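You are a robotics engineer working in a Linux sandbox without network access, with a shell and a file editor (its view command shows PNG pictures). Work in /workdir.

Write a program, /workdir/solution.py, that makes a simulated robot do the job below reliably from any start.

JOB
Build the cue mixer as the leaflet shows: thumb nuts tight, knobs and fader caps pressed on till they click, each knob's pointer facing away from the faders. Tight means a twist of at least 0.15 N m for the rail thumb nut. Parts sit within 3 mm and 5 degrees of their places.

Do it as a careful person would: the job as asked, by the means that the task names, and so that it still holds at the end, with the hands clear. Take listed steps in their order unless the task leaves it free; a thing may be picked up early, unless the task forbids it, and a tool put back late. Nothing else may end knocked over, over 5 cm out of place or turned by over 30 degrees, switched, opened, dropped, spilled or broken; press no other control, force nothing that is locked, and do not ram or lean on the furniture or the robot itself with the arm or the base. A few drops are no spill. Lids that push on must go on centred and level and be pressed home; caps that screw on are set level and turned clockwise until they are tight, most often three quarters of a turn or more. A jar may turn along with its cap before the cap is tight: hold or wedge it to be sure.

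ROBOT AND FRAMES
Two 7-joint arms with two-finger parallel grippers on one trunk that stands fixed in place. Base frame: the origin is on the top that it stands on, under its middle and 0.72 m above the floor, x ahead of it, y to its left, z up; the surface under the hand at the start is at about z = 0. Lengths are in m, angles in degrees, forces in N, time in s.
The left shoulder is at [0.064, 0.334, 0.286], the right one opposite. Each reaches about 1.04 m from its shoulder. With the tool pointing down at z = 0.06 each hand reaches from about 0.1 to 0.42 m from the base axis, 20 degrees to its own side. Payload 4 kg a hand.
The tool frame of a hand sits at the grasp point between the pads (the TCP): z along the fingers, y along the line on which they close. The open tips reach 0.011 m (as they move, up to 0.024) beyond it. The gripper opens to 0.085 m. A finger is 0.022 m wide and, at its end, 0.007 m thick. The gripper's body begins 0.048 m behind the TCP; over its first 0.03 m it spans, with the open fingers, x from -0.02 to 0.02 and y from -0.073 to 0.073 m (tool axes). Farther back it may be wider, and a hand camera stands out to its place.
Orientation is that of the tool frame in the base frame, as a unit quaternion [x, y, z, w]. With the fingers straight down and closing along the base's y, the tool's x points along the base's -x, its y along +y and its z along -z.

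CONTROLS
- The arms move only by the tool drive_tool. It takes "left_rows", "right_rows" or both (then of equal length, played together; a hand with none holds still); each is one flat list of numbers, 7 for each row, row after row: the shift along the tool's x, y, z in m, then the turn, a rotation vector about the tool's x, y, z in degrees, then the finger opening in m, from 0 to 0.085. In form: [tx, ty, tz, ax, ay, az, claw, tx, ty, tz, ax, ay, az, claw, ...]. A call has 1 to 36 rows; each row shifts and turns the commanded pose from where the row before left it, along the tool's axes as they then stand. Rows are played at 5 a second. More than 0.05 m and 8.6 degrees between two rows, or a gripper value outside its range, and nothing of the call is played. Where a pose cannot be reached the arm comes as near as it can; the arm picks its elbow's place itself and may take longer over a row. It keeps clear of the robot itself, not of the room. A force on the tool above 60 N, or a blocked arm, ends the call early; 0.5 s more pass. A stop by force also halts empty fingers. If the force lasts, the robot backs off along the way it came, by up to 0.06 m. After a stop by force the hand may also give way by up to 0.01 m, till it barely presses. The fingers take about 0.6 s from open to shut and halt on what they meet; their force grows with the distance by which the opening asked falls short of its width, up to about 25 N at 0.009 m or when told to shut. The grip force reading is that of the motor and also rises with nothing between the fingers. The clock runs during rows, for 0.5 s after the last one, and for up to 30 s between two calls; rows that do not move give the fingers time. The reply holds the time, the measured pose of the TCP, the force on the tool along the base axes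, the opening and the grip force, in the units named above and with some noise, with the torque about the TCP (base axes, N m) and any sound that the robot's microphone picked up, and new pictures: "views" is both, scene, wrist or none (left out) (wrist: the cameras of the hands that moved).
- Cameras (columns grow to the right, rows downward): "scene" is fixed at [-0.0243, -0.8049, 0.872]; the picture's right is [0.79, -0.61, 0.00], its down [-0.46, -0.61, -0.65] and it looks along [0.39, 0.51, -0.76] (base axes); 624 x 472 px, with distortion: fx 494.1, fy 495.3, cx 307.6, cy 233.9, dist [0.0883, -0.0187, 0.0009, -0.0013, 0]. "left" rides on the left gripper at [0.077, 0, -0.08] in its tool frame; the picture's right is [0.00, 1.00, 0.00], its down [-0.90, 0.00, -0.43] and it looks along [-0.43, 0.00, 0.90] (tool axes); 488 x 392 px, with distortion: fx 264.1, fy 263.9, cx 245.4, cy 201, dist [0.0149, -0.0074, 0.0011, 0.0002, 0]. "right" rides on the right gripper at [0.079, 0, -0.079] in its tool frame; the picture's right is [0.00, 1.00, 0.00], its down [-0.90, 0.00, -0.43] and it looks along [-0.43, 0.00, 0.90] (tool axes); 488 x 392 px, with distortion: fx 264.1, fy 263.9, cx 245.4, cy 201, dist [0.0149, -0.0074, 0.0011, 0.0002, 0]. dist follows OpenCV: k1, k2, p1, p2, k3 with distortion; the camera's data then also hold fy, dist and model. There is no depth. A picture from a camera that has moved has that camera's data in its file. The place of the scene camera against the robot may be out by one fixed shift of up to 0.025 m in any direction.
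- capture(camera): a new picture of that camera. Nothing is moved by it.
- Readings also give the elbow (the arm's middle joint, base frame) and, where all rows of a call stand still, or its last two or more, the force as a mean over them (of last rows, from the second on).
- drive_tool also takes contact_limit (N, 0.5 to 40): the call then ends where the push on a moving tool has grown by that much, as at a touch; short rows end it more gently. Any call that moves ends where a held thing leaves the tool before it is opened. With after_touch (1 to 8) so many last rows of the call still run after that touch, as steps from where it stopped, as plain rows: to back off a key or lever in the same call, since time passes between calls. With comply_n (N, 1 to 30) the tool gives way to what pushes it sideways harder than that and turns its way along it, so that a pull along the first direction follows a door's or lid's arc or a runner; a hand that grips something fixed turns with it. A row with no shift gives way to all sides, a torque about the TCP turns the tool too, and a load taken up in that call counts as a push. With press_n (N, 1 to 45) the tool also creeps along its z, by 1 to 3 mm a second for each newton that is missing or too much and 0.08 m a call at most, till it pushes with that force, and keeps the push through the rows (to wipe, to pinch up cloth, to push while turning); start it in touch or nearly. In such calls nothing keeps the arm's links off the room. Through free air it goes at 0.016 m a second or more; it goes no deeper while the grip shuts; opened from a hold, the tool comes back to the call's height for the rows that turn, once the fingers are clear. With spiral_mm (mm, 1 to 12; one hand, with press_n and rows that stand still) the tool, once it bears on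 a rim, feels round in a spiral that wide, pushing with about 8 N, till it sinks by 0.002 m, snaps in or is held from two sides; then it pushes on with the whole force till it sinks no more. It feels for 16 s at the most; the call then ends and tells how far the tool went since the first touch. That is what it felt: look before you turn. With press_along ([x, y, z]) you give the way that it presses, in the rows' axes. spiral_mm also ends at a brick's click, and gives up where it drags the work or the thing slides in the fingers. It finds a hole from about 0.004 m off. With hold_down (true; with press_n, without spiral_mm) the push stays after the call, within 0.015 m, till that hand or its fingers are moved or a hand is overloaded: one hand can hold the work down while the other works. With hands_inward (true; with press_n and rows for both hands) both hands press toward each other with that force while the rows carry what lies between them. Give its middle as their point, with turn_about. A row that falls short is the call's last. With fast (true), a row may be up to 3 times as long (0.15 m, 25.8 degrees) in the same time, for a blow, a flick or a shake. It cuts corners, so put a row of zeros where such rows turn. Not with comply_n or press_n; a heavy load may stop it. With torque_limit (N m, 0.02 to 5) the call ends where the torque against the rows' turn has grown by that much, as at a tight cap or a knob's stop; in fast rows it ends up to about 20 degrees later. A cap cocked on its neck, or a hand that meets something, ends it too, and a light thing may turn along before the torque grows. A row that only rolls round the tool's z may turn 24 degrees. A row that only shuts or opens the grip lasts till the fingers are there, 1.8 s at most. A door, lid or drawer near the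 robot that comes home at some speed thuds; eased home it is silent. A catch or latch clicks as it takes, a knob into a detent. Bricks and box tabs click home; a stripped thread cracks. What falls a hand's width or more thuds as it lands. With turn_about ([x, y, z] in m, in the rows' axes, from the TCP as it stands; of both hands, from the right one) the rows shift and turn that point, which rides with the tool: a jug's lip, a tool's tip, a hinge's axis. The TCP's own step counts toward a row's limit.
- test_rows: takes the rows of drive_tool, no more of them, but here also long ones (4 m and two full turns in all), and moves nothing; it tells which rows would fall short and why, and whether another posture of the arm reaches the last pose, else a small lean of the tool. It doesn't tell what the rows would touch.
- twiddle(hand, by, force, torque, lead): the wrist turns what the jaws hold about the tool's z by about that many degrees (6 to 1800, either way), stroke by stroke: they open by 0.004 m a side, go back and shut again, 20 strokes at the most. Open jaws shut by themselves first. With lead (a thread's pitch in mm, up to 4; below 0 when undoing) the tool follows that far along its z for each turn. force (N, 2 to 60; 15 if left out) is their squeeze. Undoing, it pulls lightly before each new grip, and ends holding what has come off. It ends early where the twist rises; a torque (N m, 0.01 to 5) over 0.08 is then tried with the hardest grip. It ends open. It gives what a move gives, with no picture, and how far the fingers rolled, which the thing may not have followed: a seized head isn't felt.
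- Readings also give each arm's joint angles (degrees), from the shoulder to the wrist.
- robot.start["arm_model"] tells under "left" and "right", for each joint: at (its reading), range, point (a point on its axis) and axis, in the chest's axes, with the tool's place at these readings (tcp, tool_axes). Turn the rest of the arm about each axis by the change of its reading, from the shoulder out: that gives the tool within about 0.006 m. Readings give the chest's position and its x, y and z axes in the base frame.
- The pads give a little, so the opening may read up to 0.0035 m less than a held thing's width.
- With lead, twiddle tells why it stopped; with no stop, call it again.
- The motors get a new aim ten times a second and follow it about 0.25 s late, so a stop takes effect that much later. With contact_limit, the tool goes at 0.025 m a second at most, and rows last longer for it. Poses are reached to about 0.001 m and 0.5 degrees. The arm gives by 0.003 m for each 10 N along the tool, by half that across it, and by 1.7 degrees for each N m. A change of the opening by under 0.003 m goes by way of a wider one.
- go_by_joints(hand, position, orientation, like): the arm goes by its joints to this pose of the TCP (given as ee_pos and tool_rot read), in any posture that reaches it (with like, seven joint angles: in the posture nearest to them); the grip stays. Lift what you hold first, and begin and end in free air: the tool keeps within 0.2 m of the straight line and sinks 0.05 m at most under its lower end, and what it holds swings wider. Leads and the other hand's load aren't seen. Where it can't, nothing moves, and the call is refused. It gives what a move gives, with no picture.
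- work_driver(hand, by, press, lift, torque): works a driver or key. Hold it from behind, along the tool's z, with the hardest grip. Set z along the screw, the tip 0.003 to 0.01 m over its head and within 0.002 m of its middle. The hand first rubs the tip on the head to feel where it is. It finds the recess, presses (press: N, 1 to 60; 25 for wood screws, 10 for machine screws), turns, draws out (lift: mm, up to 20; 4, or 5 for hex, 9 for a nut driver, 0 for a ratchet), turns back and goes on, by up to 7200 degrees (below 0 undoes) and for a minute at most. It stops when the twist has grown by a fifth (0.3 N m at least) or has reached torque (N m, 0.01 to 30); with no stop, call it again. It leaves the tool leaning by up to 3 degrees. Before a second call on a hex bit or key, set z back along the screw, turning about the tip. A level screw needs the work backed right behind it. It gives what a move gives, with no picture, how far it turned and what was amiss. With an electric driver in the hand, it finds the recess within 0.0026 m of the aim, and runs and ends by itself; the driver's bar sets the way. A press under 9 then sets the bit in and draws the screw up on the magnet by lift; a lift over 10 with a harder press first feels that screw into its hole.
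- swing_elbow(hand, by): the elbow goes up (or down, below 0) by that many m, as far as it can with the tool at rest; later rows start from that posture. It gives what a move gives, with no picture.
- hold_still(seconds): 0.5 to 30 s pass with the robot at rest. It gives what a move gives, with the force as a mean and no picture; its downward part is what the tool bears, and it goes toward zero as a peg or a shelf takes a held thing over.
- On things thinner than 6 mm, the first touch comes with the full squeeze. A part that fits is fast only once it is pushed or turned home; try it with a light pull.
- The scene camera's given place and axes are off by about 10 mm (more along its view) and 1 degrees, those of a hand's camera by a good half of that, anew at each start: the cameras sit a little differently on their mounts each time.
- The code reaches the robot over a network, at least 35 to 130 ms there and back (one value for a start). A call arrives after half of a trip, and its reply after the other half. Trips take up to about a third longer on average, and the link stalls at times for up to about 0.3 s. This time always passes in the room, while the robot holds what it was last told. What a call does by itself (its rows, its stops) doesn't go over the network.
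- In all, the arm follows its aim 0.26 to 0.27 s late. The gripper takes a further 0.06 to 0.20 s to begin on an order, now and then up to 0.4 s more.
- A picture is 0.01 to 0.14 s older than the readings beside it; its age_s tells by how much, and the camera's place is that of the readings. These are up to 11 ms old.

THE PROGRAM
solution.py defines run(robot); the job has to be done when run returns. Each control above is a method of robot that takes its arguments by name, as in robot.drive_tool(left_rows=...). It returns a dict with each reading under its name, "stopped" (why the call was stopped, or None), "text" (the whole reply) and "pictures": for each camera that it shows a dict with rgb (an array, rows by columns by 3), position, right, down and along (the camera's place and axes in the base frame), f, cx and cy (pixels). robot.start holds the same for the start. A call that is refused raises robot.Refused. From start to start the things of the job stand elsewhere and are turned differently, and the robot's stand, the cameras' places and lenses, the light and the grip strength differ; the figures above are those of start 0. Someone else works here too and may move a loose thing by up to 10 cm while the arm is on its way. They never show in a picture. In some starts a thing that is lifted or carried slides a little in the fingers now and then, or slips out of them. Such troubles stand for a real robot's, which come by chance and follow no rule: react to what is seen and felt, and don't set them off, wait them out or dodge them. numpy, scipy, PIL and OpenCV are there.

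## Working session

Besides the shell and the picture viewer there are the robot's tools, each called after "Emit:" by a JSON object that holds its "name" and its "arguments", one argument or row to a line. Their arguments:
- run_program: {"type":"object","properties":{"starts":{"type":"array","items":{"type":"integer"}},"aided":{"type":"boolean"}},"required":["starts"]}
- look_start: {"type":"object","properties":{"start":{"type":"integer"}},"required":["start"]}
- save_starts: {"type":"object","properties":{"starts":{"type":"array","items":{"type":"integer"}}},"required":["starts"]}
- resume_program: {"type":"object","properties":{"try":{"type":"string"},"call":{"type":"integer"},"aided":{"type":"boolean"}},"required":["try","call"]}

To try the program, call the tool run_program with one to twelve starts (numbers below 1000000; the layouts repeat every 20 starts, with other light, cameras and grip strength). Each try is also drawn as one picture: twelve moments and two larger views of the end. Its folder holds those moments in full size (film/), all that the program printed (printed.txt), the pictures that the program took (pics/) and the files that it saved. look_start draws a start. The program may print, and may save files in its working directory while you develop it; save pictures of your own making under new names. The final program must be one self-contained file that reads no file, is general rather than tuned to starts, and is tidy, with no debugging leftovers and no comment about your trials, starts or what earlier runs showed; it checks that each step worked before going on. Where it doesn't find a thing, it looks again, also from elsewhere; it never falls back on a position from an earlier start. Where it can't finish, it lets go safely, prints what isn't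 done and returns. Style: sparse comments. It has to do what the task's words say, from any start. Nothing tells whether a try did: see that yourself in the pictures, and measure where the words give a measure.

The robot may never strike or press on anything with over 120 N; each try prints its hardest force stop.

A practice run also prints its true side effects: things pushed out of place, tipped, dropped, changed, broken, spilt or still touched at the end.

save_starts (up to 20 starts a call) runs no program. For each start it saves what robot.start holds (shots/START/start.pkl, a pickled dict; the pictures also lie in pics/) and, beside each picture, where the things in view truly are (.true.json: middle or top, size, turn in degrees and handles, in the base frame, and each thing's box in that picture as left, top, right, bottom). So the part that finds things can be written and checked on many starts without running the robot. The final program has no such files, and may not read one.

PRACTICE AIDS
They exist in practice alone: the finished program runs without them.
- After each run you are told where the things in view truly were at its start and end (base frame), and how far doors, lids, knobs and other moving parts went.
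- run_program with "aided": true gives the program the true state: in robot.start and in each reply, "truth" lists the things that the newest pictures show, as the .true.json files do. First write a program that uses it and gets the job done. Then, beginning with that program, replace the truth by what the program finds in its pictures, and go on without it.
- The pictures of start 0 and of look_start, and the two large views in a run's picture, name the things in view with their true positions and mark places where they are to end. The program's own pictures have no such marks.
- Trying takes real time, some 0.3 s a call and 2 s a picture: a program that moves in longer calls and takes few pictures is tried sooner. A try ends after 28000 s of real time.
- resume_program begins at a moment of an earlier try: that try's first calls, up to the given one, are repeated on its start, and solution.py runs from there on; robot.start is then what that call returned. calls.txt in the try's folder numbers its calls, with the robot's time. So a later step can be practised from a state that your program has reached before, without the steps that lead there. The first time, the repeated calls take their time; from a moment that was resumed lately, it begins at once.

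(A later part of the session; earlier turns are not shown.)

Emit:
{"name": "run_program", "arguments": {
  "starts": [62,65,67,69,70,71,72,74,75,77,88,93],
  "aided": true
}}

```text
start 62: the program ran to its end; ended at 2309 s after 881 calls; force stops 0; side effects: none; picture: runs/034_start62/film.png
truly, at the start (base frame, m): mixer frame middle [0.31, -0.336, 0.03], turned 0.0 degrees; vocal strip middle [0.37, -0.024, 0.031], turned -90.0 degrees; guitar strip middle [0.282, 0.218, 0.022], turned 141.0 degrees; drum strip middle [0.589, -0.284, 0.022], turned 114.0 degrees; master strip middle [0.294, -0.119, 0.031], turned -76.0 degrees; clamp rail middle [0.434, -0.605, 0.021], turned -90.0 degrees; clamp rail middle [0.474, -0.605, 0.021], turned -90.0 degrees; rail thumb nut middle [0.242, -0.467, 0.008], turned 80.0 degrees; rail thumb nut middle [0.335, -0.834, 0.008], turned -89.0 degrees; rail thumb nut middle [0.141, -0.749, 0.008], turned -54.0 degrees; rail thumb nut middle [0.323, -0.746, 0.008], turned -92.0 degrees; vocal knob middle [0.286, -0.641, 0.018], turned 100.0 degrees; guitar knob middle [0.179, -0.588, 0.009], turned -40.0 degrees; drum knob middle [0.327, -0.454, 0.009], turned 16.0 degrees; vocal knob middle [0.287, -0.496, 0.018], turned -146.0 degrees; guitar knob middle [0.515, -0.381, 0.009], turned -77.0 degrees
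truly, at the end (base frame, m): mixer frame middle [0.31, -0.336, 0.03], turned 0.0 degrees; vocal strip middle [0.243, -0.335, 0.034], turned 0.0 degrees; guitar strip middle [0.288, -0.336, 0.034], turned 0.0 degrees; drum strip middle [0.331, -0.336, 0.034], turned 0.0 degrees; master strip middle [0.375, -0.337, 0.034], turned 0.0 degrees; clamp rail middle [0.31, -0.254, 0.045], turned 0.0 degrees; clamp rail middle [0.308, -0.418, 0.045], turned -1.0 degrees; rail thumb nut middle [0.206, -0.253, 0.057], turned 135.0 degrees; rail thumb nut middle [0.414, -0.255, 0.057], turned -47.0 degrees; rail thumb nut middle [0.413, -0.419, 0.057], turned -4.0 degrees; rail thumb nut middle [0.205, -0.417, 0.057], turned -40.0 degrees; vocal knob middle [0.243, -0.313, 0.052], turned -1.0 degrees; guitar knob middle [0.288, -0.314, 0.052], turned 0.0 degrees; drum knob middle [0.332, -0.314, 0.052], turned 0.0 degrees; vocal knob middle [0.243, -0.278, 0.052], turned 3.0 degrees; guitar knob middle [0.288, -0.279, 0.052], turned 3.0 degrees
l)(**arguments)
                 ~~~~~~~~~~~~~~~~~~~~~~~~~~~~^^^^^^^^^^^^^
  File "solution.py", line 2094, in f
    if time.time()-s._t0>s._cap or os.path.exists('/workdir/STOP'): raise TimeoutError
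                                                                    ^^^^^^^^^^^^^^^^^^
TimeoutError

real 4509 cpu 70 MB 241

start 65: the program ran to its end; ended at 2078 s after 913 calls; force stops 0; side effects: none; picture: runs/034_start65/film.png
truly, at the start (base frame, m): mixer frame middle [0.243, 0.317, 0.03], turned 79.0 degrees; vocal strip middle [0.252, 0.633, 0.029], turned -73.0 degrees; guitar strip middle [0.371, 0.794, 0.027], turned 7.0 degrees; drum strip middle [0.37, 0.508, 0.031], turned -90.0 degrees; master strip middle [0.469, 0.65, 0.031], turned -80.0 degrees; clamp rail middle [0.434, -0.005, 0.021], turned -90.0 degrees; clamp rail middle [0.474, -0.005, 0.021], turned -90.0 degrees; rail thumb nut middle [0.427, 0.183, 0.008], turned 95.0 degrees; rail thumb nut middle [0.289, -0.091, 0.017], turned -175.0 degrees; rail thumb nut middle [0.21, 0.126, 0.008], turned -113.0 degrees; vocal knob middle [0.541, 0.183, 0.009], turned -126.0 degrees; guitar knob middle [0.527, 0.287, 0.009], turned -142.0 degrees; drum knob middle [0.45, 0.432, 0.009], turned -74.0 degrees; vocal knob middle [0.499, 0.19, 0.009], turned 111.0 degrees; guitar knob middle [0.196, -0.028, 0.009], turned 81.0 degrees; drum knob middle [0.133, -0.126, 0.009], turned 150.0 degrees
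truly, at the end (base frame, m): mixer frame middle [0.273, 0.307, 0.03], turned 79.0 degrees; vocal strip middle [0.261, 0.242, 0.034], turned 79.0 degrees; guitar strip middle [0.269, 0.286, 0.034], turned 79.0 degrees; drum strip middle [0.277, 0.329, 0.034], turned 79.0 degrees; master strip middle [0.285, 0.372, 0.034], turned 79.0 degrees; clamp rail middle [0.434, -0.005, 0.021], turned -90.0 degrees; clamp rail middle [0.474, -0.005, 0.021], turned -90.0 degrees; rail thumb nut middle [0.427, 0.183, 0.008], turned 95.0 degrees; rail thumb nut middle [0.289, -0.091, 0.017], turned -175.0 degrees; rail thumb nut middle [0.313, -0.222, 0.008], turned 60.0 degrees; rail thumb nut middle [0.21, 0.126, 0.008], turned -113.0 degrees; vocal knob middle [0.541, 0.183, 0.009], turned -126.0 degrees; guitar knob middle [0.527, 0.287, 0.009], turned -142.0 degrees; drum knob middle [0.45, 0.432, 0.009], turned -74.0 degrees; vocal knob middle [0.499, 0.19, 0.009], turned 111.0 degrees; guitar knob middle [0.196, -0.028, 0.009], turned 81.0 degrees
Stopped: there is no room to grip the rail
Not done: steel rail at (0, 82); steel rail at (0, -82); brass thumb nut at (-104, 82); brass thumb nut at (-104, -82); brass thumb nut at (104, 82); brass thum
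real 3616 cpu 76 MB 230

start 67: the program ran to its end; ended at 2003 s after 766 calls; force stops 0; side effects: none; picture: runs/034_start67/film.png
truly, at the start (base frame, m): mixer frame middle [0.319, 0.318, 0.03], turned -91.0 degrees; vocal strip middle [0.37, 0.604, 0.031], turned -76.0 degrees; guitar strip middle [0.267, 0.718, 0.031], turned 104.0 degrees; drum strip middle [0.386, 0.538, 0.031], turned -76.0 degrees; master strip middle [0.354, 0.67, 0.031], turned -76.0 degrees; clamp rail middle [0.428, -0.008, 0.021], turned -90.0 degrees; clamp rail middle [0.468, -0.008, 0.021], turned -90.0 degrees; rail thumb nut middle [0.559, 0.203, 0.008], turned -30.0 degrees; rail thumb nut middle [0.465, -0.173, 0.008], turned 67.0 degrees; rail thumb nut middle [0.291, -0.048, 0.017], turned 153.0 degrees; rail thumb nut middle [0.178, -0.01, 0.008], turned -5.0 degrees; vocal knob middle [0.212, 0.138, 0.009], turned -110.0 degrees; guitar knob middle [0.567, 0.138, 0.009], turned 77.0 degrees; drum knob middle [0.293, 0.138, 0.009], turned -6.0 degrees; vocal knob middle [0.281, -0.103, 0.018], turned -90.0 degrees; guitar knob middle [0.222, -0.214, 0.009], turned 22.0 degrees
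truly, at the end (base frame, m): mixer frame middle [0.318, 0.318, 0.03], turned -90.0 degrees; vocal strip middle [0.318, 0.384, 0.034], turned -90.0 degrees; guitar strip middle [0.318, 0.34, 0.034], turned -90.0 degrees; drum strip middle [0.318, 0.297, 0.034], turned -90.0 degrees; master strip middle [0.317, 0.252, 0.034], turned -90.0 degrees; clamp rail middle [0.4, 0.317, 0.045], turned -91.0 degrees; clamp rail middle [0.235, 0.318, 0.045], turned -91.0 degrees; rail thumb nut middle [0.4, 0.422, 0.057], turned -33.0 degrees; rail thumb nut middle [0.235, 0.215, 0.057], turned 94.0 degrees; rail thumb nut middle [0.399, 0.214, 0.057], turned 174.0 degrees; rail thumb nut middle [0.236, 0.423, 0.057], turned 81.0 degrees; vocal knob middle [0.375, 0.384, 0.052], turned -91.0 degrees; guitar knob middle [0.375, 0.34, 0.052], turned -90.0 degrees; drum knob middle [0.34, 0.296, 0.052], turned -92.0 degrees; vocal knob middle [0.34, 0.384, 0.052], turned -90.0 degrees; guitar knob middle [0.34, 0.34, 0.052], turned -91.0 degrees
The mixer is built.
real 3891 cpu 37 MB 230

start 69: the program ran to its end; ended at 2647 s after 959 calls; force stops 0; side effects: none; picture: runs/034_start69/film.png
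truly, at the start (base frame, m): mixer frame middle [0.418, -0.285, 0.03], turned 177.0 degrees; vocal strip middle [0.281, -0.03, 0.031], turned 68.0 degrees; guitar strip middle [0.562, -0.07, 0.022], turned 26.0 degrees; drum strip middle [0.304, -0.142, 0.026], turned 89.0 degrees; master strip middle [0.388, 0.234, 0.022], turned -78.0 degrees; clamp rail middle [0.434, -0.605, 0.021], turned -90.0 degrees; clamp rail middle [0.474, -0.605, 0.021], turned -90.0 degrees; rail thumb nut middle [0.131, -0.42, 0.008], turned 98.0 degrees; rail thumb nut middle [0.197, -0.421, 0.008], turned 60.0 degrees; rail thumb nut middle [0.327, -0.446, 0.008], turned -107.0 degrees; rail thumb nut middle [0.208, -0.672, 0.008], turned -113.0 degrees; vocal knob middle [0.288, -0.601, 0.018], turned 133.0 degrees; guitar knob middle [0.3, -0.654, 0.018], turned 5.0 degrees; drum knob middle [0.256, -0.842, 0.009], turned -143.0 degrees; vocal knob middle [0.353, -0.772, 0.009], turned -12.0 degrees; guitar knob middle [0.518, -0.466, 0.009], turned 38.0 degrees
truly, at the end (base frame, m): mixer frame middle [0.418, -0.285, 0.03], turned 177.0 degrees; vocal strip middle [0.218, -0.42, 0.021], turned 169.0 degrees; guitar strip middle [0.547, -0.05, 0.022], turned 27.0 degrees; drum strip middle [0.304, -0.142, 0.026], turned 89.0 degrees; master strip middle [0.388, 0.234, 0.022], turned -78.0 degrees; clamp rail middle [0.434, -0.605, 0.021], turned -90.0 degrees; clamp rail middle [0.474, -0.605, 0.021], turned -90.0 degrees; rail thumb nut middle [0.131, -0.42, 0.008], turned 98.0 degrees; rail thumb nut middle [0.194, -0.42, 0.008], turned 59.0 degrees; rail thumb nut middle [0.327, -0.446, 0.008], turned -107.0 degrees; rail thumb nut middle [0.208, -0.672, 0.008],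 turned -113.0 degrees; vocal knob middle [0.288, -0.601, 0.018], turned 133.0 degrees; guitar knob middle [0.3, -0.654, 0.018], turned 5.0 degrees; drum knob middle [0.256, -0.842, 0.009], turned -143.0 degrees; vocal knob middle [0.353, -0.772, 0.009], turned -12.0 degrees; guitar knob middle [0.518, -0.466, 0.009], turned 38.0 degrees
l)(**arguments)
                 ~~~~~~~~~~~~~~~~~~~~~~~~~~~~^^^^^^^^^^^^^
  File "solution.py", line 2094, in f
    if time.time()-s._t0>s._cap or os.path.exists('/workdir/STOP'): raise TimeoutError
                                                                    ^^^^^^^^^^^^^^^^^^
TimeoutError

real 4503 cpu 219 MB 254

start 70: the program ran to its end; ended at 1744 s after 713 calls; force stops 0; side effects: none; picture: runs/034_start70/film.png
truly, at the start (base frame, m): mixer frame middle [0.35, -0.215, 0.03], turned -129.0 degrees; vocal strip middle [0.208, 0.032, 0.031], turned -45.0 degrees; guitar strip middle [0.088, 0.139, 0.031], turned -33.0 degrees; drum strip middle [0.256, -0.016, 0.031], turned -45.0 degrees; master strip middle [0.16, 0.081, 0.031], turned -45.0 degrees; clamp rail middle [0.664, -0.333, 0.021], turned -45.0 degrees; clamp rail middle [0.692, -0.305, 0.021], turned -45.0 degrees; rail thumb nut middle [0.508, 0.019, 0.008], turned 69.0 degrees; rail thumb nut middle [0.635, -0.376, 0.017], turned 53.0 degrees; rail thumb nut middle [0.425, -0.454, 0.008], turned -39.0 degrees; rail thumb nut middle [0.648, -0.582, 0.008], turned -36.0 degrees; vocal knob middle [0.528, -0.139, 0.009], turned -146.0 degrees; guitar knob middle [0.415, -0.387, 0.009], turned -100.0 degrees; drum knob middle [0.698, -0.497, 0.009], turned 44.0 degrees; vocal knob middle [0.505, -0.069, 0.009], turned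 -95.0 degrees; guitar knob middle [0.476, -0.433, 0.009], turned -20.0 degrees
truly, at the end (base frame, m): mixer frame middle [0.349, -0.216, 0.03], turned -129.0 degrees; vocal strip middle [0.391, -0.164, 0.034], turned -129.0 degrees; guitar strip middle [0.364, -0.199, 0.034], turned -129.0 degrees; drum strip middle [0.335, -0.232, 0.034], turned -129.0 degrees; master strip middle [0.308, -0.267, 0.034], turned -129.0 degrees; clamp rail middle [0.413, -0.268, 0.046], turned 51.0 degrees; clamp rail middle [0.286, -0.164, 0.045], turned 51.0 degrees; rail thumb nut middle [0.479, -0.187, 0.057], turned 42.0 degrees; rail thumb nut middle [0.352, -0.083, 0.057], turned 70.0 degrees; rail thumb nut middle [0.347, -0.348, 0.057], turned -35.0 degrees; rail thumb nut middle [0.22, -0.245, 0.057], turned 40.0 degrees; vocal knob middle [0.436, -0.201, 0.052], turned -130.0 degrees; guitar knob middle [0.408, -0.235, 0.052], turned -129.0 degrees; drum knob middle [0.352, -0.246, 0.052], turned -129.0 degrees; vocal knob middle [0.408, -0.178, 0.052], turned -129.0 degrees; guitar knob middle [0.381, -0.213, 0.052], turned -128.0 degrees
The mixer is built.
real 3552 cpu 37 MB 229

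start 71: the program ran to its end; ended at 2298 s after 916 calls; force stops 0; side effects: none; picture: runs/034_start71/film.png
truly, at the start (base frame, m): mixer frame middle [0.304, 0.296, 0.03], turned -112.0 degrees; vocal strip middle [0.446, 0.586, 0.031], turned -76.0 degrees; guitar strip middle [0.462, 0.695, 0.031], turned -101.0 degrees; drum strip middle [0.487, 0.509, 0.029], turned 90.0 degrees; master strip middle [0.314, 0.835, 0.022], turned 63.0 degrees; clamp rail middle [0.434, -0.005, 0.021], turned -90.0 degrees; clamp rail middle [0.474, -0.005, 0.021], turned -90.0 degrees; rail thumb nut middle [0.355, -0.236, 0.008], turned -102.0 degrees; rail thumb nut middle [0.202, 0.053, 0.008], turned -48.0 degrees; rail thumb nut middle [0.262, -0.162, 0.008], turned 131.0 degrees; rail thumb nut middle [0.375, -0.104, 0.017], turned 159.0 degrees; vocal knob middle [0.585, 0.278, 0.009], turned 86.0 degrees; guitar knob middle [0.461, -0.222, 0.009], turned 178.0 degrees; drum knob middle [0.444, -0.17, 0.009], turned 8.0 degrees; vocal knob middle [0.57, 0.225, 0.009], turned 57.0 degrees; guitar knob middle [0.555, 0.329, 0.009], turned -1.0 degrees
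truly, at the end (base frame, m): mixer frame middle [0.303, 0.297, 0.03], turned -111.0 degrees; vocal strip middle [0.328, 0.358, 0.034], turned -112.0 degrees; guitar strip middle [0.312, 0.317, 0.034], turned -111.0 degrees; drum strip middle [0.296, 0.276, 0.034], turned -111.0 degrees; master strip middle [0.279, 0.236, 0.034], turned -111.0 degrees; clamp rail middle [0.38, 0.267, 0.045], turned -111.0 degrees; clamp rail middle [0.227, 0.326, 0.045], turned -112.0 degrees; rail thumb nut middle [0.189, 0.23, 0.057], turned -50.0 degrees; rail thumb nut middle [0.342, 0.17, 0.057], turned -76.0 degrees; rail thumb nut middle [0.265, 0.423, 0.057], turned -160.0 degrees; rail thumb nut middle [0.418, 0.364, 0.057], turned -173.0 degrees; vocal knob middle [0.348, 0.35, 0.052], turned -113.0 degrees; guitar knob middle [0.332, 0.309, 0.052], turned -113.0 degrees; drum knob middle [0.316, 0.268, 0.052], turned -111.0 degrees; vocal knob middle [0.381, 0.337, 0.052], turned -112.0 degrees; guitar knob middle [0.365, 0.297, 0.052], turned -112.0 degrees
The mixer is built.
real 4359 cpu 53 MB 225

start 72: the program ran to its end; ended at 1881 s after 764 calls; force stops 0; side effects: none; picture: runs/034_start72/film.png
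truly, at the start (base frame, m): mixer frame middle [0.328, 0.3, 0.03], turned -90.0 degrees; vocal strip middle [0.37, 0.576, 0.031], turned -90.0 degrees; guitar strip middle [0.363, 0.775, 0.028], turned 144.0 degrees; drum strip middle [0.333, 0.496, 0.031], turned -93.0 degrees; master strip middle [0.37, 0.644, 0.031], turned -90.0 degrees; clamp rail middle [0.434, -0.005, 0.021], turned -90.0 degrees; clamp rail middle [0.474, -0.005, 0.021], turned -90.0 degrees; rail thumb nut middle [0.257, -0.11, 0.017], turned 29.0 degrees; rail thumb nut middle [0.173, 0.041, 0.008], turned 82.0 degrees; rail thumb nut middle [0.331, -0.088, 0.017], turned 159.0 degrees; rail thumb nut middle [0.445, -0.192, 0.008], turned 91.0 degrees; vocal knob middle [0.313, 0.139, 0.009], turned -44.0 degrees; guitar knob middle [0.225, 0.131, 0.009], turned 156.0 degrees; drum knob middle [0.267, -0.17, 0.009], turned 158.0 degrees; vocal knob middle [0.485, 0.408, 0.009], turned 5.0 degrees; guitar knob middle [0.382, 0.144, 0.009], turned -76.0 degrees
truly, at the end (base frame, m): mixer frame middle [0.328, 0.3, 0.03], turned -90.0 degrees; vocal strip middle [0.328, 0.366, 0.034], turned -90.0 degrees; guitar strip middle [0.328, 0.321, 0.034], turned -90.0 degrees; drum strip middle [0.327, 0.278, 0.034], turned -90.0 degrees; master strip middle [0.327, 0.234, 0.034], turned -90.0 degrees; clamp rail middle [0.41, 0.299, 0.046], turned -90.0 degrees; clamp rail middle [0.246, 0.3, 0.046], turned -90.0 degrees; rail thumb nut middle [0.41, 0.196, 0.057], turned 33.0 degrees; rail thumb nut middle [0.409, 0.404, 0.057], turned 143.0 degrees; rail thumb nut middle [0.245, 0.404, 0.057], turned 104.0 degrees; rail thumb nut middle [0.246, 0.196, 0.057], turned 142.0 degrees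; vocal knob middle [0.35, 0.366, 0.052], turned -91.0 degrees; guitar knob middle [0.385, 0.322, 0.052], turned -91.0 degrees; drum knob middle [0.384, 0.278, 0.052], turned -90.0 degrees; vocal knob middle [0.385, 0.366, 0.052], turned -89.0 degrees; guitar knob middle [0.35, 0.321, 0.052], turned -90.0 degrees
The mixer is built.
real 3697 cpu 46 MB 241

start 74: the program ran to its end; ended at 1985 s after 771 calls; force stops 0; side effects: none; picture: runs/034_start74/film.png
truly, at the start (base frame, m): mixer frame middle [0.316, -0.262, 0.03], turned 67.0 degrees; vocal strip middle [0.211, 0.028, 0.031], turned -42.0 degrees; drum strip middle [0.391, 0.037, 0.028], turned 90.0 degrees; master strip middle [0.147, 0.066, 0.031], turned 139.0 degrees; clamp rail middle [0.664, -0.333, 0.021], turned -45.0 degrees; clamp rail middle [0.692, -0.305, 0.021], turned -45.0 degrees; rail thumb nut middle [0.508, -0.408, 0.017], turned -11.0 degrees; rail thumb nut middle [0.455, -0.485, 0.008], turned 168.0 degrees; rail thumb nut middle [0.416, -0.429, 0.008], turned -58.0 degrees; rail thumb nut middle [0.672, -0.626, 0.008], turned 18.0 degrees; vocal knob middle [0.586, -0.078, 0.009], turned 0.0 degrees; guitar knob middle [0.703, -0.492, 0.009], turned -44.0 degrees; drum knob middle [0.763, -0.474, 0.009], turned 55.0 degrees; vocal knob middle [0.618, -0.61, 0.009], turned -26.0 degrees; guitar knob middle [0.519, -0.049, 0.009], turned -88.0 degrees; drum knob middle [0.687, -0.556, 0.009], turned 51.0 degrees
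truly, at the end (base frame, m): mixer frame middle [0.315, -0.262, 0.03], turned 67.0 degrees; vocal strip middle [0.289, -0.322, 0.034], turned 67.0 degrees; guitar strip middle [0.306, -0.281, 0.034], turned 67.0 degrees; drum strip middle [0.324, -0.241, 0.034], turned 67.0 degrees; master strip middle [0.341, -0.2, 0.034], turned 67.0 degrees; clamp rail middle [0.239, -0.229, 0.045], turned 68.0 degrees; clamp rail middle [0.391, -0.293, 0.046], turned -113.0 degrees; rail thumb nut middle [0.199, -0.326, 0.057], turned -57.0 degrees; rail thumb nut middle [0.35, -0.389, 0.057], turned 70.0 degrees; rail thumb nut middle [0.279, -0.134, 0.057], turned -17.0 degrees; rail thumb nut middle [0.431, -0.197, 0.057], turned 24.0 degrees; vocal knob middle [0.237, -0.3, 0.052], turned 68.0 degrees; guitar knob middle [0.286, -0.273, 0.052], turned 67.0 degrees; drum knob middle [0.271, -0.219, 0.052], turned 69.0 degrees; vocal knob middle [0.269, -0.314, 0.052], turned 68.0 degrees; guitar knob middle [0.254, -0.259, 0.052], turned 67.0 degrees
The mixer is built.
real 3918 cpu 39 MB 233

start 75: the program ran to its end; ended at 2251 s after 891 calls; force stops 0; side effects: none; picture: runs/034_start75/film.png
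truly, at the start (base frame, m): mixer frame middle [0.264, -0.089, 0.03], turned -15.0 degrees; vocal strip middle [0.383, 0.195, 0.031], turned -99.0 degrees; guitar strip middle [0.365, 0.414, 0.027], turned -141.0 degrees; drum strip middle [0.553, -0.045, 0.022], turned -14.0 degrees; master strip middle [0.35, 0.273, 0.031], turned -101.0 degrees; clamp rail middle [0.434, -0.405, 0.021], turned -90.0 degrees; clamp rail middle [0.474, -0.405, 0.021], turned -90.0 degrees; rail thumb nut middle [0.406, -0.593, 0.008], turned -71.0 degrees; rail thumb nut middle [0.274, -0.561, 0.008], turned -63.0 degrees; rail thumb nut middle [0.188, -0.417, 0.008], turned -16.0 degrees; rail thumb nut middle [0.292, -0.449, 0.017], turned 148.0 degrees; vocal knob middle [0.462, -0.143, 0.009], turned 39.0 degrees; guitar knob middle [0.541, -0.188, 0.009], turned 102.0 degrees; drum knob middle [0.234, -0.251, 0.009], turned -79.0 degrees; vocal knob middle [0.161, -0.252, 0.009], turned 89.0 degrees; guitar knob middle [0.262, -0.49, 0.018], turned -137.0 degrees
truly, at the end (base frame, m): mixer frame middle [0.263, -0.09, 0.03], turned -15.0 degrees; vocal strip middle [0.199, -0.072, 0.034], turned -15.0 degrees; guitar strip middle [0.242, -0.084, 0.034], turned -15.0 degrees; drum strip middle [0.284, -0.096, 0.034], turned -15.0 degrees; master strip middle [0.327, -0.108, 0.034], turned -15.0 degrees; clamp rail middle [0.284, -0.011, 0.045], turned -15.0 degrees; clamp rail middle [0.242, -0.169, 0.045], turned -16.0 degrees; rail thumb nut middle [0.342, -0.196, 0.057], turned -18.0 degrees; rail thumb nut middle [0.385, -0.038, 0.057], turned 13.0 degrees; rail thumb nut middle [0.141, -0.142, 0.057], turned 85.0 degrees; rail thumb nut middle [0.184, 0.016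, 0.057], turned -128.0 degrees; vocal knob middle [0.205, -0.051, 0.052], turned -15.0 degrees; guitar knob middle [0.257, -0.029, 0.052], turned -13.0 degrees; drum knob middle [0.299, -0.041, 0.052], turned -14.0 degrees; vocal knob middle [0.214, -0.017, 0.052], turned -14.0 degrees; guitar knob middle [0.248, -0.063, 0.052], turned -15.0 degrees
Not done: brass thumb nut at (-104, 82); brass thumb nut at (104, 82)
real 4420 cpu 42 MB 229

start 77: the program ran to its end; ended at 1881 s after 761 calls; force stops 0; side effects: none; picture: runs/034_start77/film.png
truly, at the start (base frame, m): mixer frame middle [0.577, 0.312, 0.03], turned -89.0 degrees; vocal strip middle [0.37, 0.587, 0.031], turned -89.0 degrees; guitar strip middle [0.263, 0.703, 0.031], turned 91.0 degrees; drum strip middle [0.372, 0.519, 0.031], turned -89.0 degrees; master strip middle [0.252, 0.422, 0.022], turned -103.0 degrees; clamp rail middle [0.434, -0.005, 0.021], turned -90.0 degrees; clamp rail middle [0.474, -0.005, 0.021], turned -90.0 degrees; rail thumb nut middle [0.349, -0.112, 0.017], turned 74.0 degrees; rail thumb nut middle [0.278, -0.25, 0.008], turned -53.0 degrees; rail thumb nut middle [0.128, 0.177, 0.008], turned 21.0 degrees; rail thumb nut middle [0.541, 0.146, 0.008], turned 146.0 degrees; vocal knob middle [0.361, 0.143, 0.009], turned -82.0 degrees; guitar knob middle [0.193, 0.012, 0.009], turned 164.0 degrees; drum knob middle [0.294, -0.131, 0.018], turned 90.0 degrees; vocal knob middle [0.395, 0.184, 0.009], turned -137.0 degrees; guitar knob middle [0.281, 0.248, 0.009], turned 60.0 degrees
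truly, at the end (base frame, m): mixer frame middle [0.577, 0.312, 0.03], turned -89.0 degrees; vocal strip middle [0.576, 0.378, 0.034], turned -89.0 degrees; guitar strip middle [0.577, 0.334, 0.034], turned -89.0 degrees; drum strip middle [0.578, 0.29, 0.034], turned -89.0 degrees; master strip middle [0.578, 0.246, 0.034], turned -89.0 degrees; clamp rail middle [0.495, 0.31, 0.045], turned -89.0 degrees; clamp rail middle [0.659, 0.313, 0.046], turned -89.0 degrees; rail thumb nut middle [0.661, 0.21, 0.057], turned 92.0 degrees; rail thumb nut middle [0.497, 0.207, 0.057], turned -30.0 degrees; rail thumb nut middle [0.493, 0.415, 0.057], turned 72.0 degrees; rail thumb nut middle [0.656, 0.418, 0.057], turned 125.0 degrees; vocal knob middle [0.598, 0.379, 0.052], turned -89.0 degrees; guitar knob middle [0.599, 0.335, 0.052], turned -88.0 degrees; drum knob middle [0.635, 0.291, 0.052], turned -88.0 degrees; vocal knob middle [0.633, 0.38, 0.052], turned -89.0 degrees; guitar knob middle [0.634, 0.335, 0.052], turned -89.0 degrees
The mixer is built.
real 3953 cpu 57 MB 248

start 88: the program ran to its end; ended at 2371 s after 922 calls; force stops 0; side effects: cm fader3 is still touched; picture: runs/034_start88/film.png
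truly, at the start (base frame, m): mixer frame middle [0.266, 0.316, 0.03], turned -1.0 degrees; vocal strip middle [0.252, 0.561, 0.029], turned -72.0 degrees; guitar strip middle [0.34, 0.757, 0.03], turned 128.0 degrees; drum strip middle [0.56, 0.46, 0.022], turned 19.0 degrees; master strip middle [0.37, 0.644, 0.031], turned -90.0 degrees; clamp rail middle [0.434, -0.005, 0.021], turned -90.0 degrees; clamp rail middle [0.474, -0.005, 0.021], turned -90.0 degrees; rail thumb nut middle [0.152, 0.177, 0.008], turned 12.0 degrees; rail thumb nut middle [0.248, -0.232, 0.008], turned -33.0 degrees; rail thumb nut middle [0.418, 0.168, 0.008], turned 159.0 degrees; rail thumb nut middle [0.173, 0.054, 0.008], turned 98.0 degrees; vocal knob middle [0.332, -0.145, 0.009], turned -180.0 degrees; guitar knob middle [0.531, 0.289, 0.009], turned 52.0 degrees; drum knob middle [0.503, 0.162, 0.009], turned -42.0 degrees; vocal knob middle [0.38, -0.183, 0.009], turned -160.0 degrees; guitar knob middle [0.128, -0.111, 0.009], turned -95.0 degrees
truly, at the end (base frame, m): mixer frame middle [0.298, 0.316, 0.03], turned 0.0 degrees; vocal strip middle [0.232, 0.317, 0.034], turned 0.0 degrees; guitar strip middle [0.276, 0.316, 0.034], turned 0.0 degrees; drum strip middle [0.32, 0.316, 0.034], turned 0.0 degrees; master strip middle [0.363, 0.316, 0.034], turned -1.0 degrees; clamp rail middle [0.298, 0.398, 0.045], turned 0.0 degrees; clamp rail middle [0.297, 0.234, 0.045], turned 0.0 degrees; rail thumb nut middle [0.194, 0.398, 0.057], turned -25.0 degrees; rail thumb nut middle [0.193, 0.234, 0.057], turned 8.0 degrees; rail thumb nut middle [0.402, 0.397, 0.057], turned -167.0 degrees; rail thumb nut middle [0.401, 0.233, 0.057], turned 72.0 degrees; vocal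 knob middle [0.232, 0.374, 0.052], turned 0.0 degrees; guitar knob middle [0.276, 0.373, 0.052], turned 3.0 degrees; drum knob middle [0.32, 0.338, 0.052], turned -1.0 degrees; vocal knob middle [0.232, 0.339, 0.052], turned -1.0 degrees; guitar knob middle [0.276, 0.338, 0.052], turned 1.0 degrees
l)(**arguments)
                 ~~~~~~~~~~~~~~~~~~~~~~~~~~~~^^^^^^^^^^^^^
  File "solution.py", line 2094, in f
    if time.time()-s._t0>s._cap or os.path.exists('/workdir/STOP'): raise TimeoutError
                                                                    ^^^^^^^^^^^^^^^^^^
TimeoutError

real 4502 cpu 49 MB 235

start 93: the program ran to its end; ended at 2231 s after 905 calls; force stops 0; side effects: none; picture: runs/034_start93/film.png
truly, at the start (base frame, m): mixer frame middle [0.307, -0.227, 0.03], turned 52.0 degrees; vocal strip middle [0.208, 0.032, 0.031], turned -45.0 degrees; guitar strip middle [0.112, 0.151, 0.031], turned 119.0 degrees; drum strip middle [0.23, -0.029, 0.031], turned 135.0 degrees; master strip middle [0.16, 0.081, 0.031], turned -45.0 degrees; clamp rail middle [0.664, -0.333, 0.021], turned -45.0 degrees; clamp rail middle [0.692, -0.305, 0.021], turned -45.0 degrees; rail thumb nut middle [0.642, -0.16, 0.008], turned 65.0 degrees; rail thumb nut middle [0.603, -0.546, 0.009], turned 62.0 degrees; rail thumb nut middle [0.725, -0.47, 0.008], turned 159.0 degrees; rail thumb nut middle [0.448, -0.35, 0.011], turned 46.0 degrees; vocal knob middle [0.464, -0.55, 0.009], turned -30.0 degrees; guitar knob middle [0.401, 0.025, 0.009], turned 176.0 degrees; drum knob middle [0.665, -0.431, 0.018], turned 120.0 degrees; vocal knob middle [0.702, -0.556, 0.009], turned 132.0 degrees; guitar knob middle [0.474, -0.49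, 0.009], turned -115.0 degrees
truly, at the end (base frame, m): mixer frame middle [0.332, -0.205, 0.03], turned 51.0 degrees; vocal strip middle [0.291, -0.256, 0.034], turned 51.0 degrees; guitar strip middle [0.319, -0.222, 0.034], turned 51.0 degrees; drum strip middle [0.346, -0.188, 0.034], turned 51.0 degrees; master strip middle [0.374, -0.154, 0.034], turned 51.0 degrees; clamp rail middle [0.269, -0.153, 0.045], turned 51.0 degrees; clamp rail middle [0.396, -0.257, 0.046], turned 51.0 degrees; rail thumb nut middle [0.331, -0.338, 0.057], turned -15.0 degrees; rail thumb nut middle [0.203, -0.235, 0.057], turned 96.0 degrees; rail thumb nut middle [0.334, -0.073, 0.057], turned -163.0 degrees; rail thumb nut middle [0.462, -0.176, 0.057], turned -175.0 degrees; vocal knob middle [0.246, -0.221, 0.052], turned 51.0 degrees; guitar knob middle [0.275, -0.186, 0.052], turned 50.0 degrees; drum knob middle [0.329, -0.174, 0.052], turned 51.0 degrees; vocal knob middle [0.274, -0.243, 0.052], turned 51.0 degrees; guitar knob middle [0.302, -0.208, 0.052], turned 53.0 degrees
The mixer is built.
real 4114 cpu 54 MB 241
```

```bash
cd /workdir; cat tools/brief.sh; cut -c1-130 runs/034_start65/log.txt | sed -n 1,60p; python3 tools/nuts.py runs/034_start75 runs/034_start62
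```

```text
for r in "$@"; do echo "${r##*start}: $(grep -h 'Trying again\|DOUBT\|STUCK\|Traceback' $r/log.txt | sed 's/Trying again: //; s/ the / /g; s/thumb //; s/fader //; s/slipped out/slip/' | cut -c1-75 | head -12 | tr '\n' ' ')"; done
[2] survey
[58] ready [243.15 316.84] 20
[58] move_frame
[58] pick right lean 0 open 12 to [282. 309.   0.]
[72] mixer [272.17 308.86] 79.05
[72] pick right lean 0 open 12 to [282. 309.   0.]
[86] mixer [273.66 308.02] 79.14
[86] pick right lean 0 open 12 to [282. 309.   0.]
[100] mixer [273.79 308.11] 79.16
[100] pick right lean 0 open 12 to [282. 309.   0.]
[114] mixer [273.55 307.15] 79.15
[123] inspect cream True strip [252. 633.  29.] 6
[123] pick left lean 8 open 12 to [261. 242.  34.]
[132] push True calls 2 h -0.7
[134] DONE cream strip at (-66, 0) 365.9 real 648
[142] inspect green True strip [371. 793.  27.] 5
[142] pick left lean 8 open 12 to [269. 286.  34.]
[149] hold True [-0.3 -1.2 -0.9] -0.2 0
[151] push True calls 2 h 0.1
[153] DONE green strip at (-22, 0) 422.6 real 747
[159] inspect yellow True strip [370. 508.  31.] 0
[159] pick left lean 8 open 12 to [278. 329.  34.]
[170] push True calls 4 h -0.5
[172] DONE yellow strip at (22, 0) 473.9 real 852
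[182] inspect grey True strip [469. 650.  31.] 0
[182] pick left lean 8 open 12 to [286. 372.  34.]
[191] push True calls 2 h -0.3
[193] DONE grey strip at (66, 0) 548.2 real 981
[203] mixer [273.7 307.3] 79.1
[203] DOUBT 3 green strip at (-22, 0) 0.69 [ 0.06 -0.03  4.12] 0.5
[217] inspect steel True rail [434.  -5.  20.] 0
[217] make_room
[217] survey
[251]   ! make_room Setback there is no room to grip the rail
[251]   ! take_part Setback there is no room to grip the rail
[251]   ! fit Setback there is no room to grip the rail
[251] Trying again: there is no room to grip the rail
[251] free_hand
[262] inspect steel True rail [434.  -5.  20.] 0
[262] make_room
[262] survey
[295]   ! make_room Setback there is no room to grip the rail
[295]   ! take_part Setback there is no room to grip the rail
[295]   ! fit Setback there is no room to grip the rail
[295] Trying again: there is no room to grip the rail
[295] free_hand
[306] inspect steel True rail [434.  -5.  20.] 0
[306] make_room
[306] survey
[339]   ! make_room Setback there is no room to grip the rail
[339]   ! take_part Setback there is no room to grip the rail
[339]   ! fit Setback there is no room to grip the rail
[339] Trying again: there is no room to grip the rail
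[339] free_hand
[350] inspect steel True rail [434.  -5.  21.] 0
[350] make_room
[350] survey
[383]   ! make_room Setback there is no room to grip the rail
[383]   ! take_part Setback there is no room to grip the rail
[383]   ! fit Setback there is no room to grip the rail
75 199 r lean1 g[12, 21] F4 120s 100! F1! F2! F30 F79(0.11) F30 F79(0.09) F30 F79(-0.02) n=18
75 368 r lean22 g[12, 20] F13 281s F100 F6! F0! F1! F30 F79(-0.02) F30 F79(-0.01) F12! n=37
75 483 r lean1 g[13, 21] F6 124s 78! F1! F1! F30 F80(-0.01) F30 F79(0.08) F30 F78(0.06) n=18
75 551 r lean0 g[12, 21] F5 112s 252 101! F1! F0! F30 F79(0.04) F30 F79(0.12) F3! n=17
62 252 r lean22 g[19, 23] F6 214s 114 114 114 113! F6! F0! F30 F79(0.00) F18! n=25
62 343 r lean22 g[17, 23] F5 239s 126 F6! F1! F0! F30 F79(0.03) F30 F79(0.02) F7! n=28
62 440 r lean0 g[18, 23] F6 106s 253 252 252 72! F3! F0! F30 F79(-0.01) F14! n=15
62 575 r lean0 g[18, 23] F7 108s 252 253 252 F65! F2! F7! F30 F79(-0.05) F10! n=15
```

```bash
cd /workdir; cut -c1-130 runs/034_start69/log.txt | sed -n 1,50p
```

```text
[2] survey
[57] ready [ 391.82 -346.31] 19
[57] move_frame
[66] inspect cream False strip [ 360. -216.   26.] 0
[66] search_near
[80] inspect cream True strip [285. -31.  38.] 0
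[80] pick right lean 0 open 12 to [ 458. -350.   34.]
[87] hold False [-1.5 -0.1 -2.6] 0.1 1
[102]   ! look_at_mixer Slipped the strip slipped out
[102]   ! insert Slipped the strip slipped out
[102]   ! fit Slipped the strip slipped out
[102] Trying again: the strip slipped out
[102] free_hand
[136]   ! look_at_mixer Setback the mixer does not show in the pictures
[136]   ! take_part Setback the mixer does not show in the pictures
[136]   ! fit Setback the mixer does not show in the pictures
[136] Trying again: the mixer does not show in the pictures
[136] free_hand
[138] survey
[179] inspect cream True strip [ 274. -451.   40.] 3
[179] pick right lean 0 open 12 to [ 458. -350.   34.]
[186] hold False [-4.1  0.6 -2.8] 0.6 1
[212]   ! look_at_mixer Setback the mixer does not show in the pictures
[212]   ! insert Setback the mixer does not show in the pictures
[212]   ! fit Setback the mixer does not show in the pictures
[212] Trying again: the mixer does not show in the pictures
[212] free_hand
[214] set_down
[216]   ! set_down Setback something is in the way
[216]   ! free_hand Setback something is in the way
[216] Trying again: something is in the way
[216] free_hand
[225] inspect cream False strip [ 275. -453.   60.] 2
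[225] search_near
[240] inspect cream False strip [ 736. -312.   26.] 0
[240] search_near
[257] inspect cream False strip [564. -68.  26.] 0
[257] search_near
[276] inspect cream False strip [472. 256.  26.] 0
[276] search_near
[291] inspect cream False strip [ 497. -167.   20.] 84
[291] search_near
[308] inspect cream False strip [684.  76.  26.] 0
[308] search_near
[326] inspect cream False strip [ 584. -284.   26.] 0
[326] search_near
[345] inspect cream False strip [548. -40.  26.] 0
[345] search_near
[360] inspect cream False strip [388. 172.  26.] 0
[360] search_near
```

```bash
cd /workdir; cat tools/dev.py; grep -n "^def \|^class " src/b_vision.py src/c_world.py
```

```text
import sys,glob,time,pickle; sys.path.insert(0,'/workdir/src'); sys.path.insert(0,'/workdir/tools')
import rec
from sh import grid as mont
for f in sorted(glob.glob('/workdir/src/[a-z]_*.py')): exec(compile(open(f).read(),f,'exec'))
np.set_printoptions(precision=2,suppress=True,linewidth=200)
def views_of(run,mounts=None):
    R=rec.load('/workdir/runs/'+run); mounts=mounts or {h:Mount() for h in HANDS}; vs=[]; truth={}
    for i,(n,kw,r,t) in enumerate(R):
        if isinstance(r,str): continue
        for x in r.get('truth',[]): truth[(x['name'],tuple(x['centre']))]=x
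        for h in r['pictures']:
            if i and h!='scene': v=View(h,r,mounts[h]); v.i=i; v.truth=r.get('truth'); vs.append(v)
    return vs,mounts,list(truth.values())
def old_views(run,mounts):
    vs=[]
    for i,(n,h,d) in enumerate(pickle.load(open(f'/workdir/runs/{run}/shots.pkl','rb'))): v=View(h,d,mounts[h]); v.i=i; v.name=n; vs.append(v)
    return vs
def crop(v,X,half,out=240,shape=None,T=None,g=.75,text=''):
    c=v.project(np.array(X,float)); s=out/(2*half*v.scale(np.array(X,float)))
    M=np.array([[s,0,out/2-s*c[0]],[0,s,out/2-s*c[1]]]); im=cv2.warpAffine((255*(v.rgb/255.)**g).astype(np.uint8),M,(out,out),flags=cv2.INTER_CUBIC)
    if shape is not None:
        for u in shape.edges(v,T)[1]: cv2.circle(im,tuple(np.clip(M@np.r_[u,1],-999,9999).round().astype(int).tolist()),1,(0,255,255),-1)
    cv2.putText(im,text,(2,12),0,.42,(255,0,255),1)
    return im
def cal_mounts(run):
    c,F=pickle.load(open((glob.glob(f'/workdir/runs/{run}/cal_joint.pkl')+[f'/workdir/runs/{run}/cal.pkl'])[0],'rb')); m={h:Mount() for h in HANDS}
    for h in HANDS:
        m[h].offset,m[h].shift=c[h][:2]
        if len(c[h])>2: m[h].table_colour=c[h][2]
    return m,F
COL=dict(red=(220,0,0),blue=(0,60,255),black=(0,0,0),orange=(255,120,0),brass=(170,140,0),cream=(255,230,150),green=(0,170,0),yellow=(255,230,0),grey=(120,120,140),steel=(0,200,200))
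TC={'vocal strip':'cream','guitar strip':'green','drum strip':'yellow','master strip':'grey','clamp rail':'steel','rail thumb nut':'brass'}
def tcol(n): return TC.get(n) or dict(vocal='red',guitar='blue',drum='black',master='orange',mixer='')[n.split()[0]]
def draw_world(W):
    im=np.full(Mosaic.SIZE+(3,),255,np.uint8); im[W.top]=(230,200,230); im[W.table]=(215,225,215); im[Mosaic.cell(W.obstacles().points)]=(150,150,150); im[W.boards]=(220,190,150)
    for t in W.things: im[Mosaic.cell(t.points())]=COL[t.colour]
    return cv2.resize(im[::-1,::-1],None,fx=1.7,fy=1.7,interpolation=cv2.INTER_NEAREST)
def check_stock(W,tr):
    from collections import Counter
    c=Counter(t.colour for t in W.things); want=dict(red=3,blue=3,black=3,orange=1,brass=4,cream=1,green=1,yellow=1,grey=1,steel=2)
    out=[f'{k}:{c[k]}/{n}' for k,n in want.items() if c[k]!=n]
    for x in tr:
        if 'frame' in x['name']: continue
        P=np.array(x['centre'])*1000; L=[t for t in W.things if t.colour==tcol(x['name'])]
        if not L: continue
        t=min(L,key=lambda t:norm(t.middle-P)); e=t.middle-P
        dy=wrap(azimuth(t.T[:3,0])-x['yaw']) if t.kind is STRIP else 0
        if norm(e)>(3 if t.kind else 9) or abs(dy)>3: out.append(f"{x['name']} off {e.round()} dyaw {dy:.0f} tilt {angle_between(t.T[:3,2],UP):.0f}/{x['tilt']}")
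    return out

def insp(run):
    m,F=cal_mounts(run); vs,m,tr=views_of(run,m); out=[]
    for k,c,T,a,b,cert in pickle.load(open(f'/workdir/runs/{run}/insp.pkl','rb')):
        V=[v for v in vs if a<v.i<=b]; L=[x for x in tr if 'frame' not in x['name'] and tcol(x['name'])==c and norm(np.array(x['centre'])*1000-T[:3,3])<25]
        out.append(dict(kind=k,colour=c,T=T,views=V,truth=L[0] if L else None,run=run,a=a))
    return out,vs,F,tr
KN={k.name:k for k in (STRIP,RAIL,NUT,KNOB,CAP)}
def events(run):
    out=[]; f=open(f'/workdir/runs/{run}/events.pkl','rb')
    while True:
        try: out.append(pickle.load(f))
        except Exception: return out
def holds(run):
    """pick events that led to an insert, with the views after closing and at hover"""
    m,F=cal_mounts(run); vs,m,tr=views_of(run,m); E=events(run); out=[]
    for a,b in zip(E,E[1:]):
        if a['tag']=='pick' and b['tag']=='insert':
            v0=[v for v in vs if a['n']<v.i<=b['n']]; v1=[v for v in vs if b['n']<v.i<=b['n']+4 and v.opening>8 and norm(v.tool[:2,3]-a['target'][:2,3])<30]
            if v0 and v1: out.append(dict(a,v0=v0[-1],v1=v1[0],frame=b['frame'],slot=b['slot'],run=run))
    return out
def dataset(path):
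    D=pickle.load(open(path,'rb'))
    for d in D:
        V=[]
        for x in d['views']:
            v=View.__new__(View); v.__dict__.update(x); v.mount=Mount(); v.mount.__dict__.update(x['mount']); v.clear=np.unpackbits(v.clear)[:v.rgb[...,0].size].reshape(v.rgb.shape[:2]); V.append(v)
        d['views']=V
    return D
def world_of(path):
    d,M,*_=pickle.load(open(path,'rb')); W=World()
    for s,(T,done) in zip(W.slots,d.pop('slots')): s.T,s.done=T,done
    for t in d.pop('things'):
        th=Thing(None,None,None); th.__dict__.update(t,kind=KN.get(t['kind'])); W.things.append(th)
    W.__dict__.update(d); return W
def states(run): return sorted((int(f.split('state')[-1][:-4]),f) for f in glob.glob(f'/workdir/runs/{run}/state*.pkl'))
src/b_vision.py:5:class Mount:
src/b_vision.py:14:class View:
src/b_vision.py:73:def tool_reading(reply, hand):
src/b_vision.py:79:def log_colour(rgb):
src/b_vision.py:91:def line(a, b, kind=EDGE, count=8, facing=UP):
src/b_vision.py:98:def ring(centre, radius, count=32):
src/b_vision.py:102:def circle(centre, radius, kind=EDGE, count=10, facing=UP):
src/b_vision.py:107:def block(low, high, step=6.0):
src/b_vision.py:113:def lathe(profile, count=32):
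src/b_vision.py:117:class Shape:
src/b_vision.py:152:def frame_shapes():
src/b_vision.py:167:def strip_side(s):
src/b_vision.py:204:def edge_maps(view, tint, low, high, spread):
src/b_vision.py:218:def search(shape, tint, views, centres, turns, step, keep=4):
src/b_vision.py:249:def measure(shape, tint, view, T, window, fine):
src/b_vision.py:278:def refine(shape, tint, views, T, windows=(5, 3, 2, 1.5, 1.5), free=(30,) * 6, axes=np.eye(4)):
src/b_vision.py:303:def find_frame(views):
src/b_vision.py:316:def frame_near(views, frame, step):
src/b_vision.py:322:def refit_frame(views, frame, windows, reach):
src/b_vision.py:327:def calibrate(views, frame):
src/c_world.py:22:def chroma(rgb):
src/c_world.py:27:def table_colour(views):
src/c_world.py:36:def paint_of(view, rgb):
src/c_world.py:45:def paint_labels(view):
src/c_world.py:52:def counts_as(colour):
src/c_world.py:56:def share_showing(colour, views, X):
src/c_world.py:61:class Mosaic:
src/c_world.py:119:class Kind:
src/c_world.py:139:class Thing:
src/c_world.py:153:class Slot:
src/c_world.py:166:def leaflet_steps():
src/c_world.py:178:def line_contrast(views, T, X, across):
src/c_world.py:192:def aligned_pointer(colour, views, T):
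src/c_world.py:206:def markings(kind, views, T):
src/c_world.py:227:def colour_match(shape, colour, views, T):
src/c_world.py:233:def lies_on_side(kind, T):
src/c_world.py:237:def judge(kind, colour, views, T):
src/c_world.py:251:def right_way_round(kind, colour, views, T):
src/c_world.py:264:def resting_turns(kind, yaws, flat):
src/c_world.py:280:def recognise(kinds, colour, views, near, reach, enough=0.72):
src/c_world.py:306:def pose_in_hand(thing, view, T):
src/c_world.py:321:def sits_right(slot, views, frame, degrees):
src/c_world.py:331:def settled(kind, T):
src/c_world.py:352:def lowest_corners(boxes, up):
src/c_world.py:358:def fixed_points():
src/c_world.py:366:class Obstacles:
src/c_world.py:386:class World:
```

```bash
cd /workdir; sed -n 1,122p src/c_world.py
```

```text
# ---------------------------------------------------------------- colours

# Log of red over green, of blue over green and of green, each less the table's.
PAINTS = {"table": [(0, 0, 0.1), (0, 0, -0.4), (0, 0.01, -0.9)],
          "board": [(0.23, -0.28, 0.15), (0.27, -0.34, -0.3), (0.13, -0.16, -0.1), (0.22, -0.25, -0.8)],
          "grey": [(0.055, 0.1, 0.15), (0.055, 0.1, -0.2), (0, 0.15, 0.55)],
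          "black": [(0.06, 0.08, -0.7), (0.05, 0.06, -1.4), (0.15, -0.05, -1.2)],
          "cream": [(0.11, -0.08, 0.33), (0.04, -0.04, 0.55)],
          "paper": [(0.13, 0.03, 0.2)],
          "green": [(-0.34, -0.33, -0.05), (-0.2, -0.2, 0.2)],
          "yellow": [(0.22, -0.68, 0.25), (0.32, -0.65, -0.5), (0.1, -0.42, 0.45), (0.2, -0.5, -0.9)],
          "orange": [(0.62, -0.45, -0.3), (0.5, -0.35, 0.1), (0.65, -0.4, -1)],
          "red": [(0.85, -0.03, -0.7), (0.45, 0.02, -0.1)],
          "blue": [(-0.27, 0.5, -0.5), (-0.1, 0.4, 0.1)]}
LABELS = list(PAINTS)
SHOWS_AS = {"brass": ["yellow", "cream"], "steel": ["grey"], "black": ["black", "grey"], "ground": ["table", "board"],
            "print": ["paper", "cream"], "any": LABELS[2:]}


def chroma(rgb):
    r, g, b = np.moveaxis(log_colour(rgb), -1, 0)
    return np.stack([r - g, b - g, g], -1)


def table_colour(views):
    """The commonest bright colour in the views."""
    C = np.concatenate([chroma(cv2.blur(v.rgb, (5, 5))[::4, ::4])[v.clear[::4, ::4] > 0] for v in views])
    C = C[C[:, 2] > np.percentile(C[:, 2], 90) - 0.5]
    counts, a, b = np.histogram2d(C[:, 0], C[:, 1], bins=120, range=[(-0.6, 0.6), (-0.8, 0.4)])
    i, j = np.unravel_index(ndimage.gaussian_filter(counts, 1).argmax(), counts.shape)
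    return np.median(C[norm(C[:, :2] - [a[i], b[j]], axis=1) < 0.05], 0)


def paint_of(view, rgb):
    """The nearest paint to each of a 2-D array of colours."""
    weights = np.float32([1, 1, 0.03])
    paints = np.float32([paint for name in LABELS for paint in PAINTS[name]])
    owners = np.uint8([i for i, name in enumerate(LABELS) for _ in PAINTS[name]])
    return np.array([owners[(2 * row @ (paints * weights).T - paints ** 2 @ weights).argmax(1)]
                     for row in chroma(rgb) - np.float32(view.mount.table_colour)])


def paint_labels(view):
    labels = paint_of(view, cv2.GaussianBlur(view.rgb, (0, 0), 0.7))
    green = np.ascontiguousarray(view.rgb[..., 1])
    labels[counts_as("ground")[labels] & (green < 0.55 * cv2.medianBlur(green, 31))] = LABELS.index("black")
    return labels


def counts_as(colour):
    return np.array([name in SHOWS_AS.get(colour, [colour]) for name in LABELS])


def share_showing(colour, views, X):
    hits = [counts_as(colour)[paint_of(v, v.sample(v.project(X)[None]))[0]][v.shows(X)] for v in views]
    return np.concatenate(hits + [[False]]).mean()


class Mosaic:
    """What share of the views show each colour over each cell of the table. Known things are left out."""

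    CELL = 4.0
    CORNER = np.array([-220.0, -1100.0])
    SIZE = (330, 550)

    def __init__(self, views):
        self.views = views
        self.labels = [(paint_labels(view) + 1) * view.clear for view in views]
        self.cache = {}

    @classmethod
    def point(cls, cells, z):
        xy = cls.CORNER + cls.CELL * np.asarray(cells)
        return np.concatenate([xy, np.full(xy.shape[:-1] + (1,), z)], -1)

    @classmethod
    def cell(cls, X):
        at = np.clip(((X[..., :2] - cls.CORNER) / cls.CELL).round().astype(int), 0, np.array(cls.SIZE) - 1)
        return at[..., 0], at[..., 1]

    def leave_out(self, X, border=1):
        for view, labels in zip(self.views, self.labels):
            view.blank(labels, X, border)

    def share(self, colour, z):
        """The share of the views that show the colour, and how many views see the cell."""
        if z not in self.cache:
            X = self.point(np.moveaxis(np.indices(self.SIZE), 0, -1), z)
            self.cache = {z: [view.lookup(np.arange(view.clear.size, dtype=np.int32).reshape(view.clear.shape),
                                          view.project(X)) for view in self.views]}
        found = np.array([labels.take(at) for labels, at in zip(self.labels, self.cache[z])])
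        seen = (found > 0).sum(0).astype(np.float32)
        return np.r_[False, counts_as(colour)][found].sum(0).astype(np.float32) / np.maximum(seen, 1), seen

    def contrast(self, share, length, width, yaws, apart=1):
        """How much more of the share lies in a rectangle than round it, at its best yaw."""
        reach = int((length / 2 + 16) / self.CELL)
        X = grid(*[np.arange(-reach, reach + 1) * self.CELL] * 2, [0])
        maps = []
        for yaw in yaws:
            out = (abs(apply(pose(yaw=-yaw), X)[:, :2]) - [length / 2, width / 2]).max(1).reshape(2 * reach + 1, -1)
            inside, around = out <= 0, (out > 7) & (out <= 15)
            maps.append(cv2.filter2D(share, -1, np.float32(inside / inside.sum() - apart * around / around.sum())))
        return np.max(maps, 0), np.asarray(yaws)[np.argmax(maps, 0)]

    def peaks(self, score, least, apart):
        found = []
        cells = np.argwhere((score > least) & (score >= ndimage.maximum_filter(score, 3)))
        for cell in sorted(cells, key=lambda c: -score[tuple(c)]):
            if all(norm(cell - other) * self.CELL > apart for other in found):
                found.append(cell)
        return [tuple(cell) for cell in found]


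# ---------------------------------------------------------------- parts and their places

class Kind:
    """hold: middle of what the fingers pinch; depth: how far the tips go past it; widths: across its y and x;
    spins: turns about z that leave it the same; entry: how far over its seat it first meets the mixer."""
```

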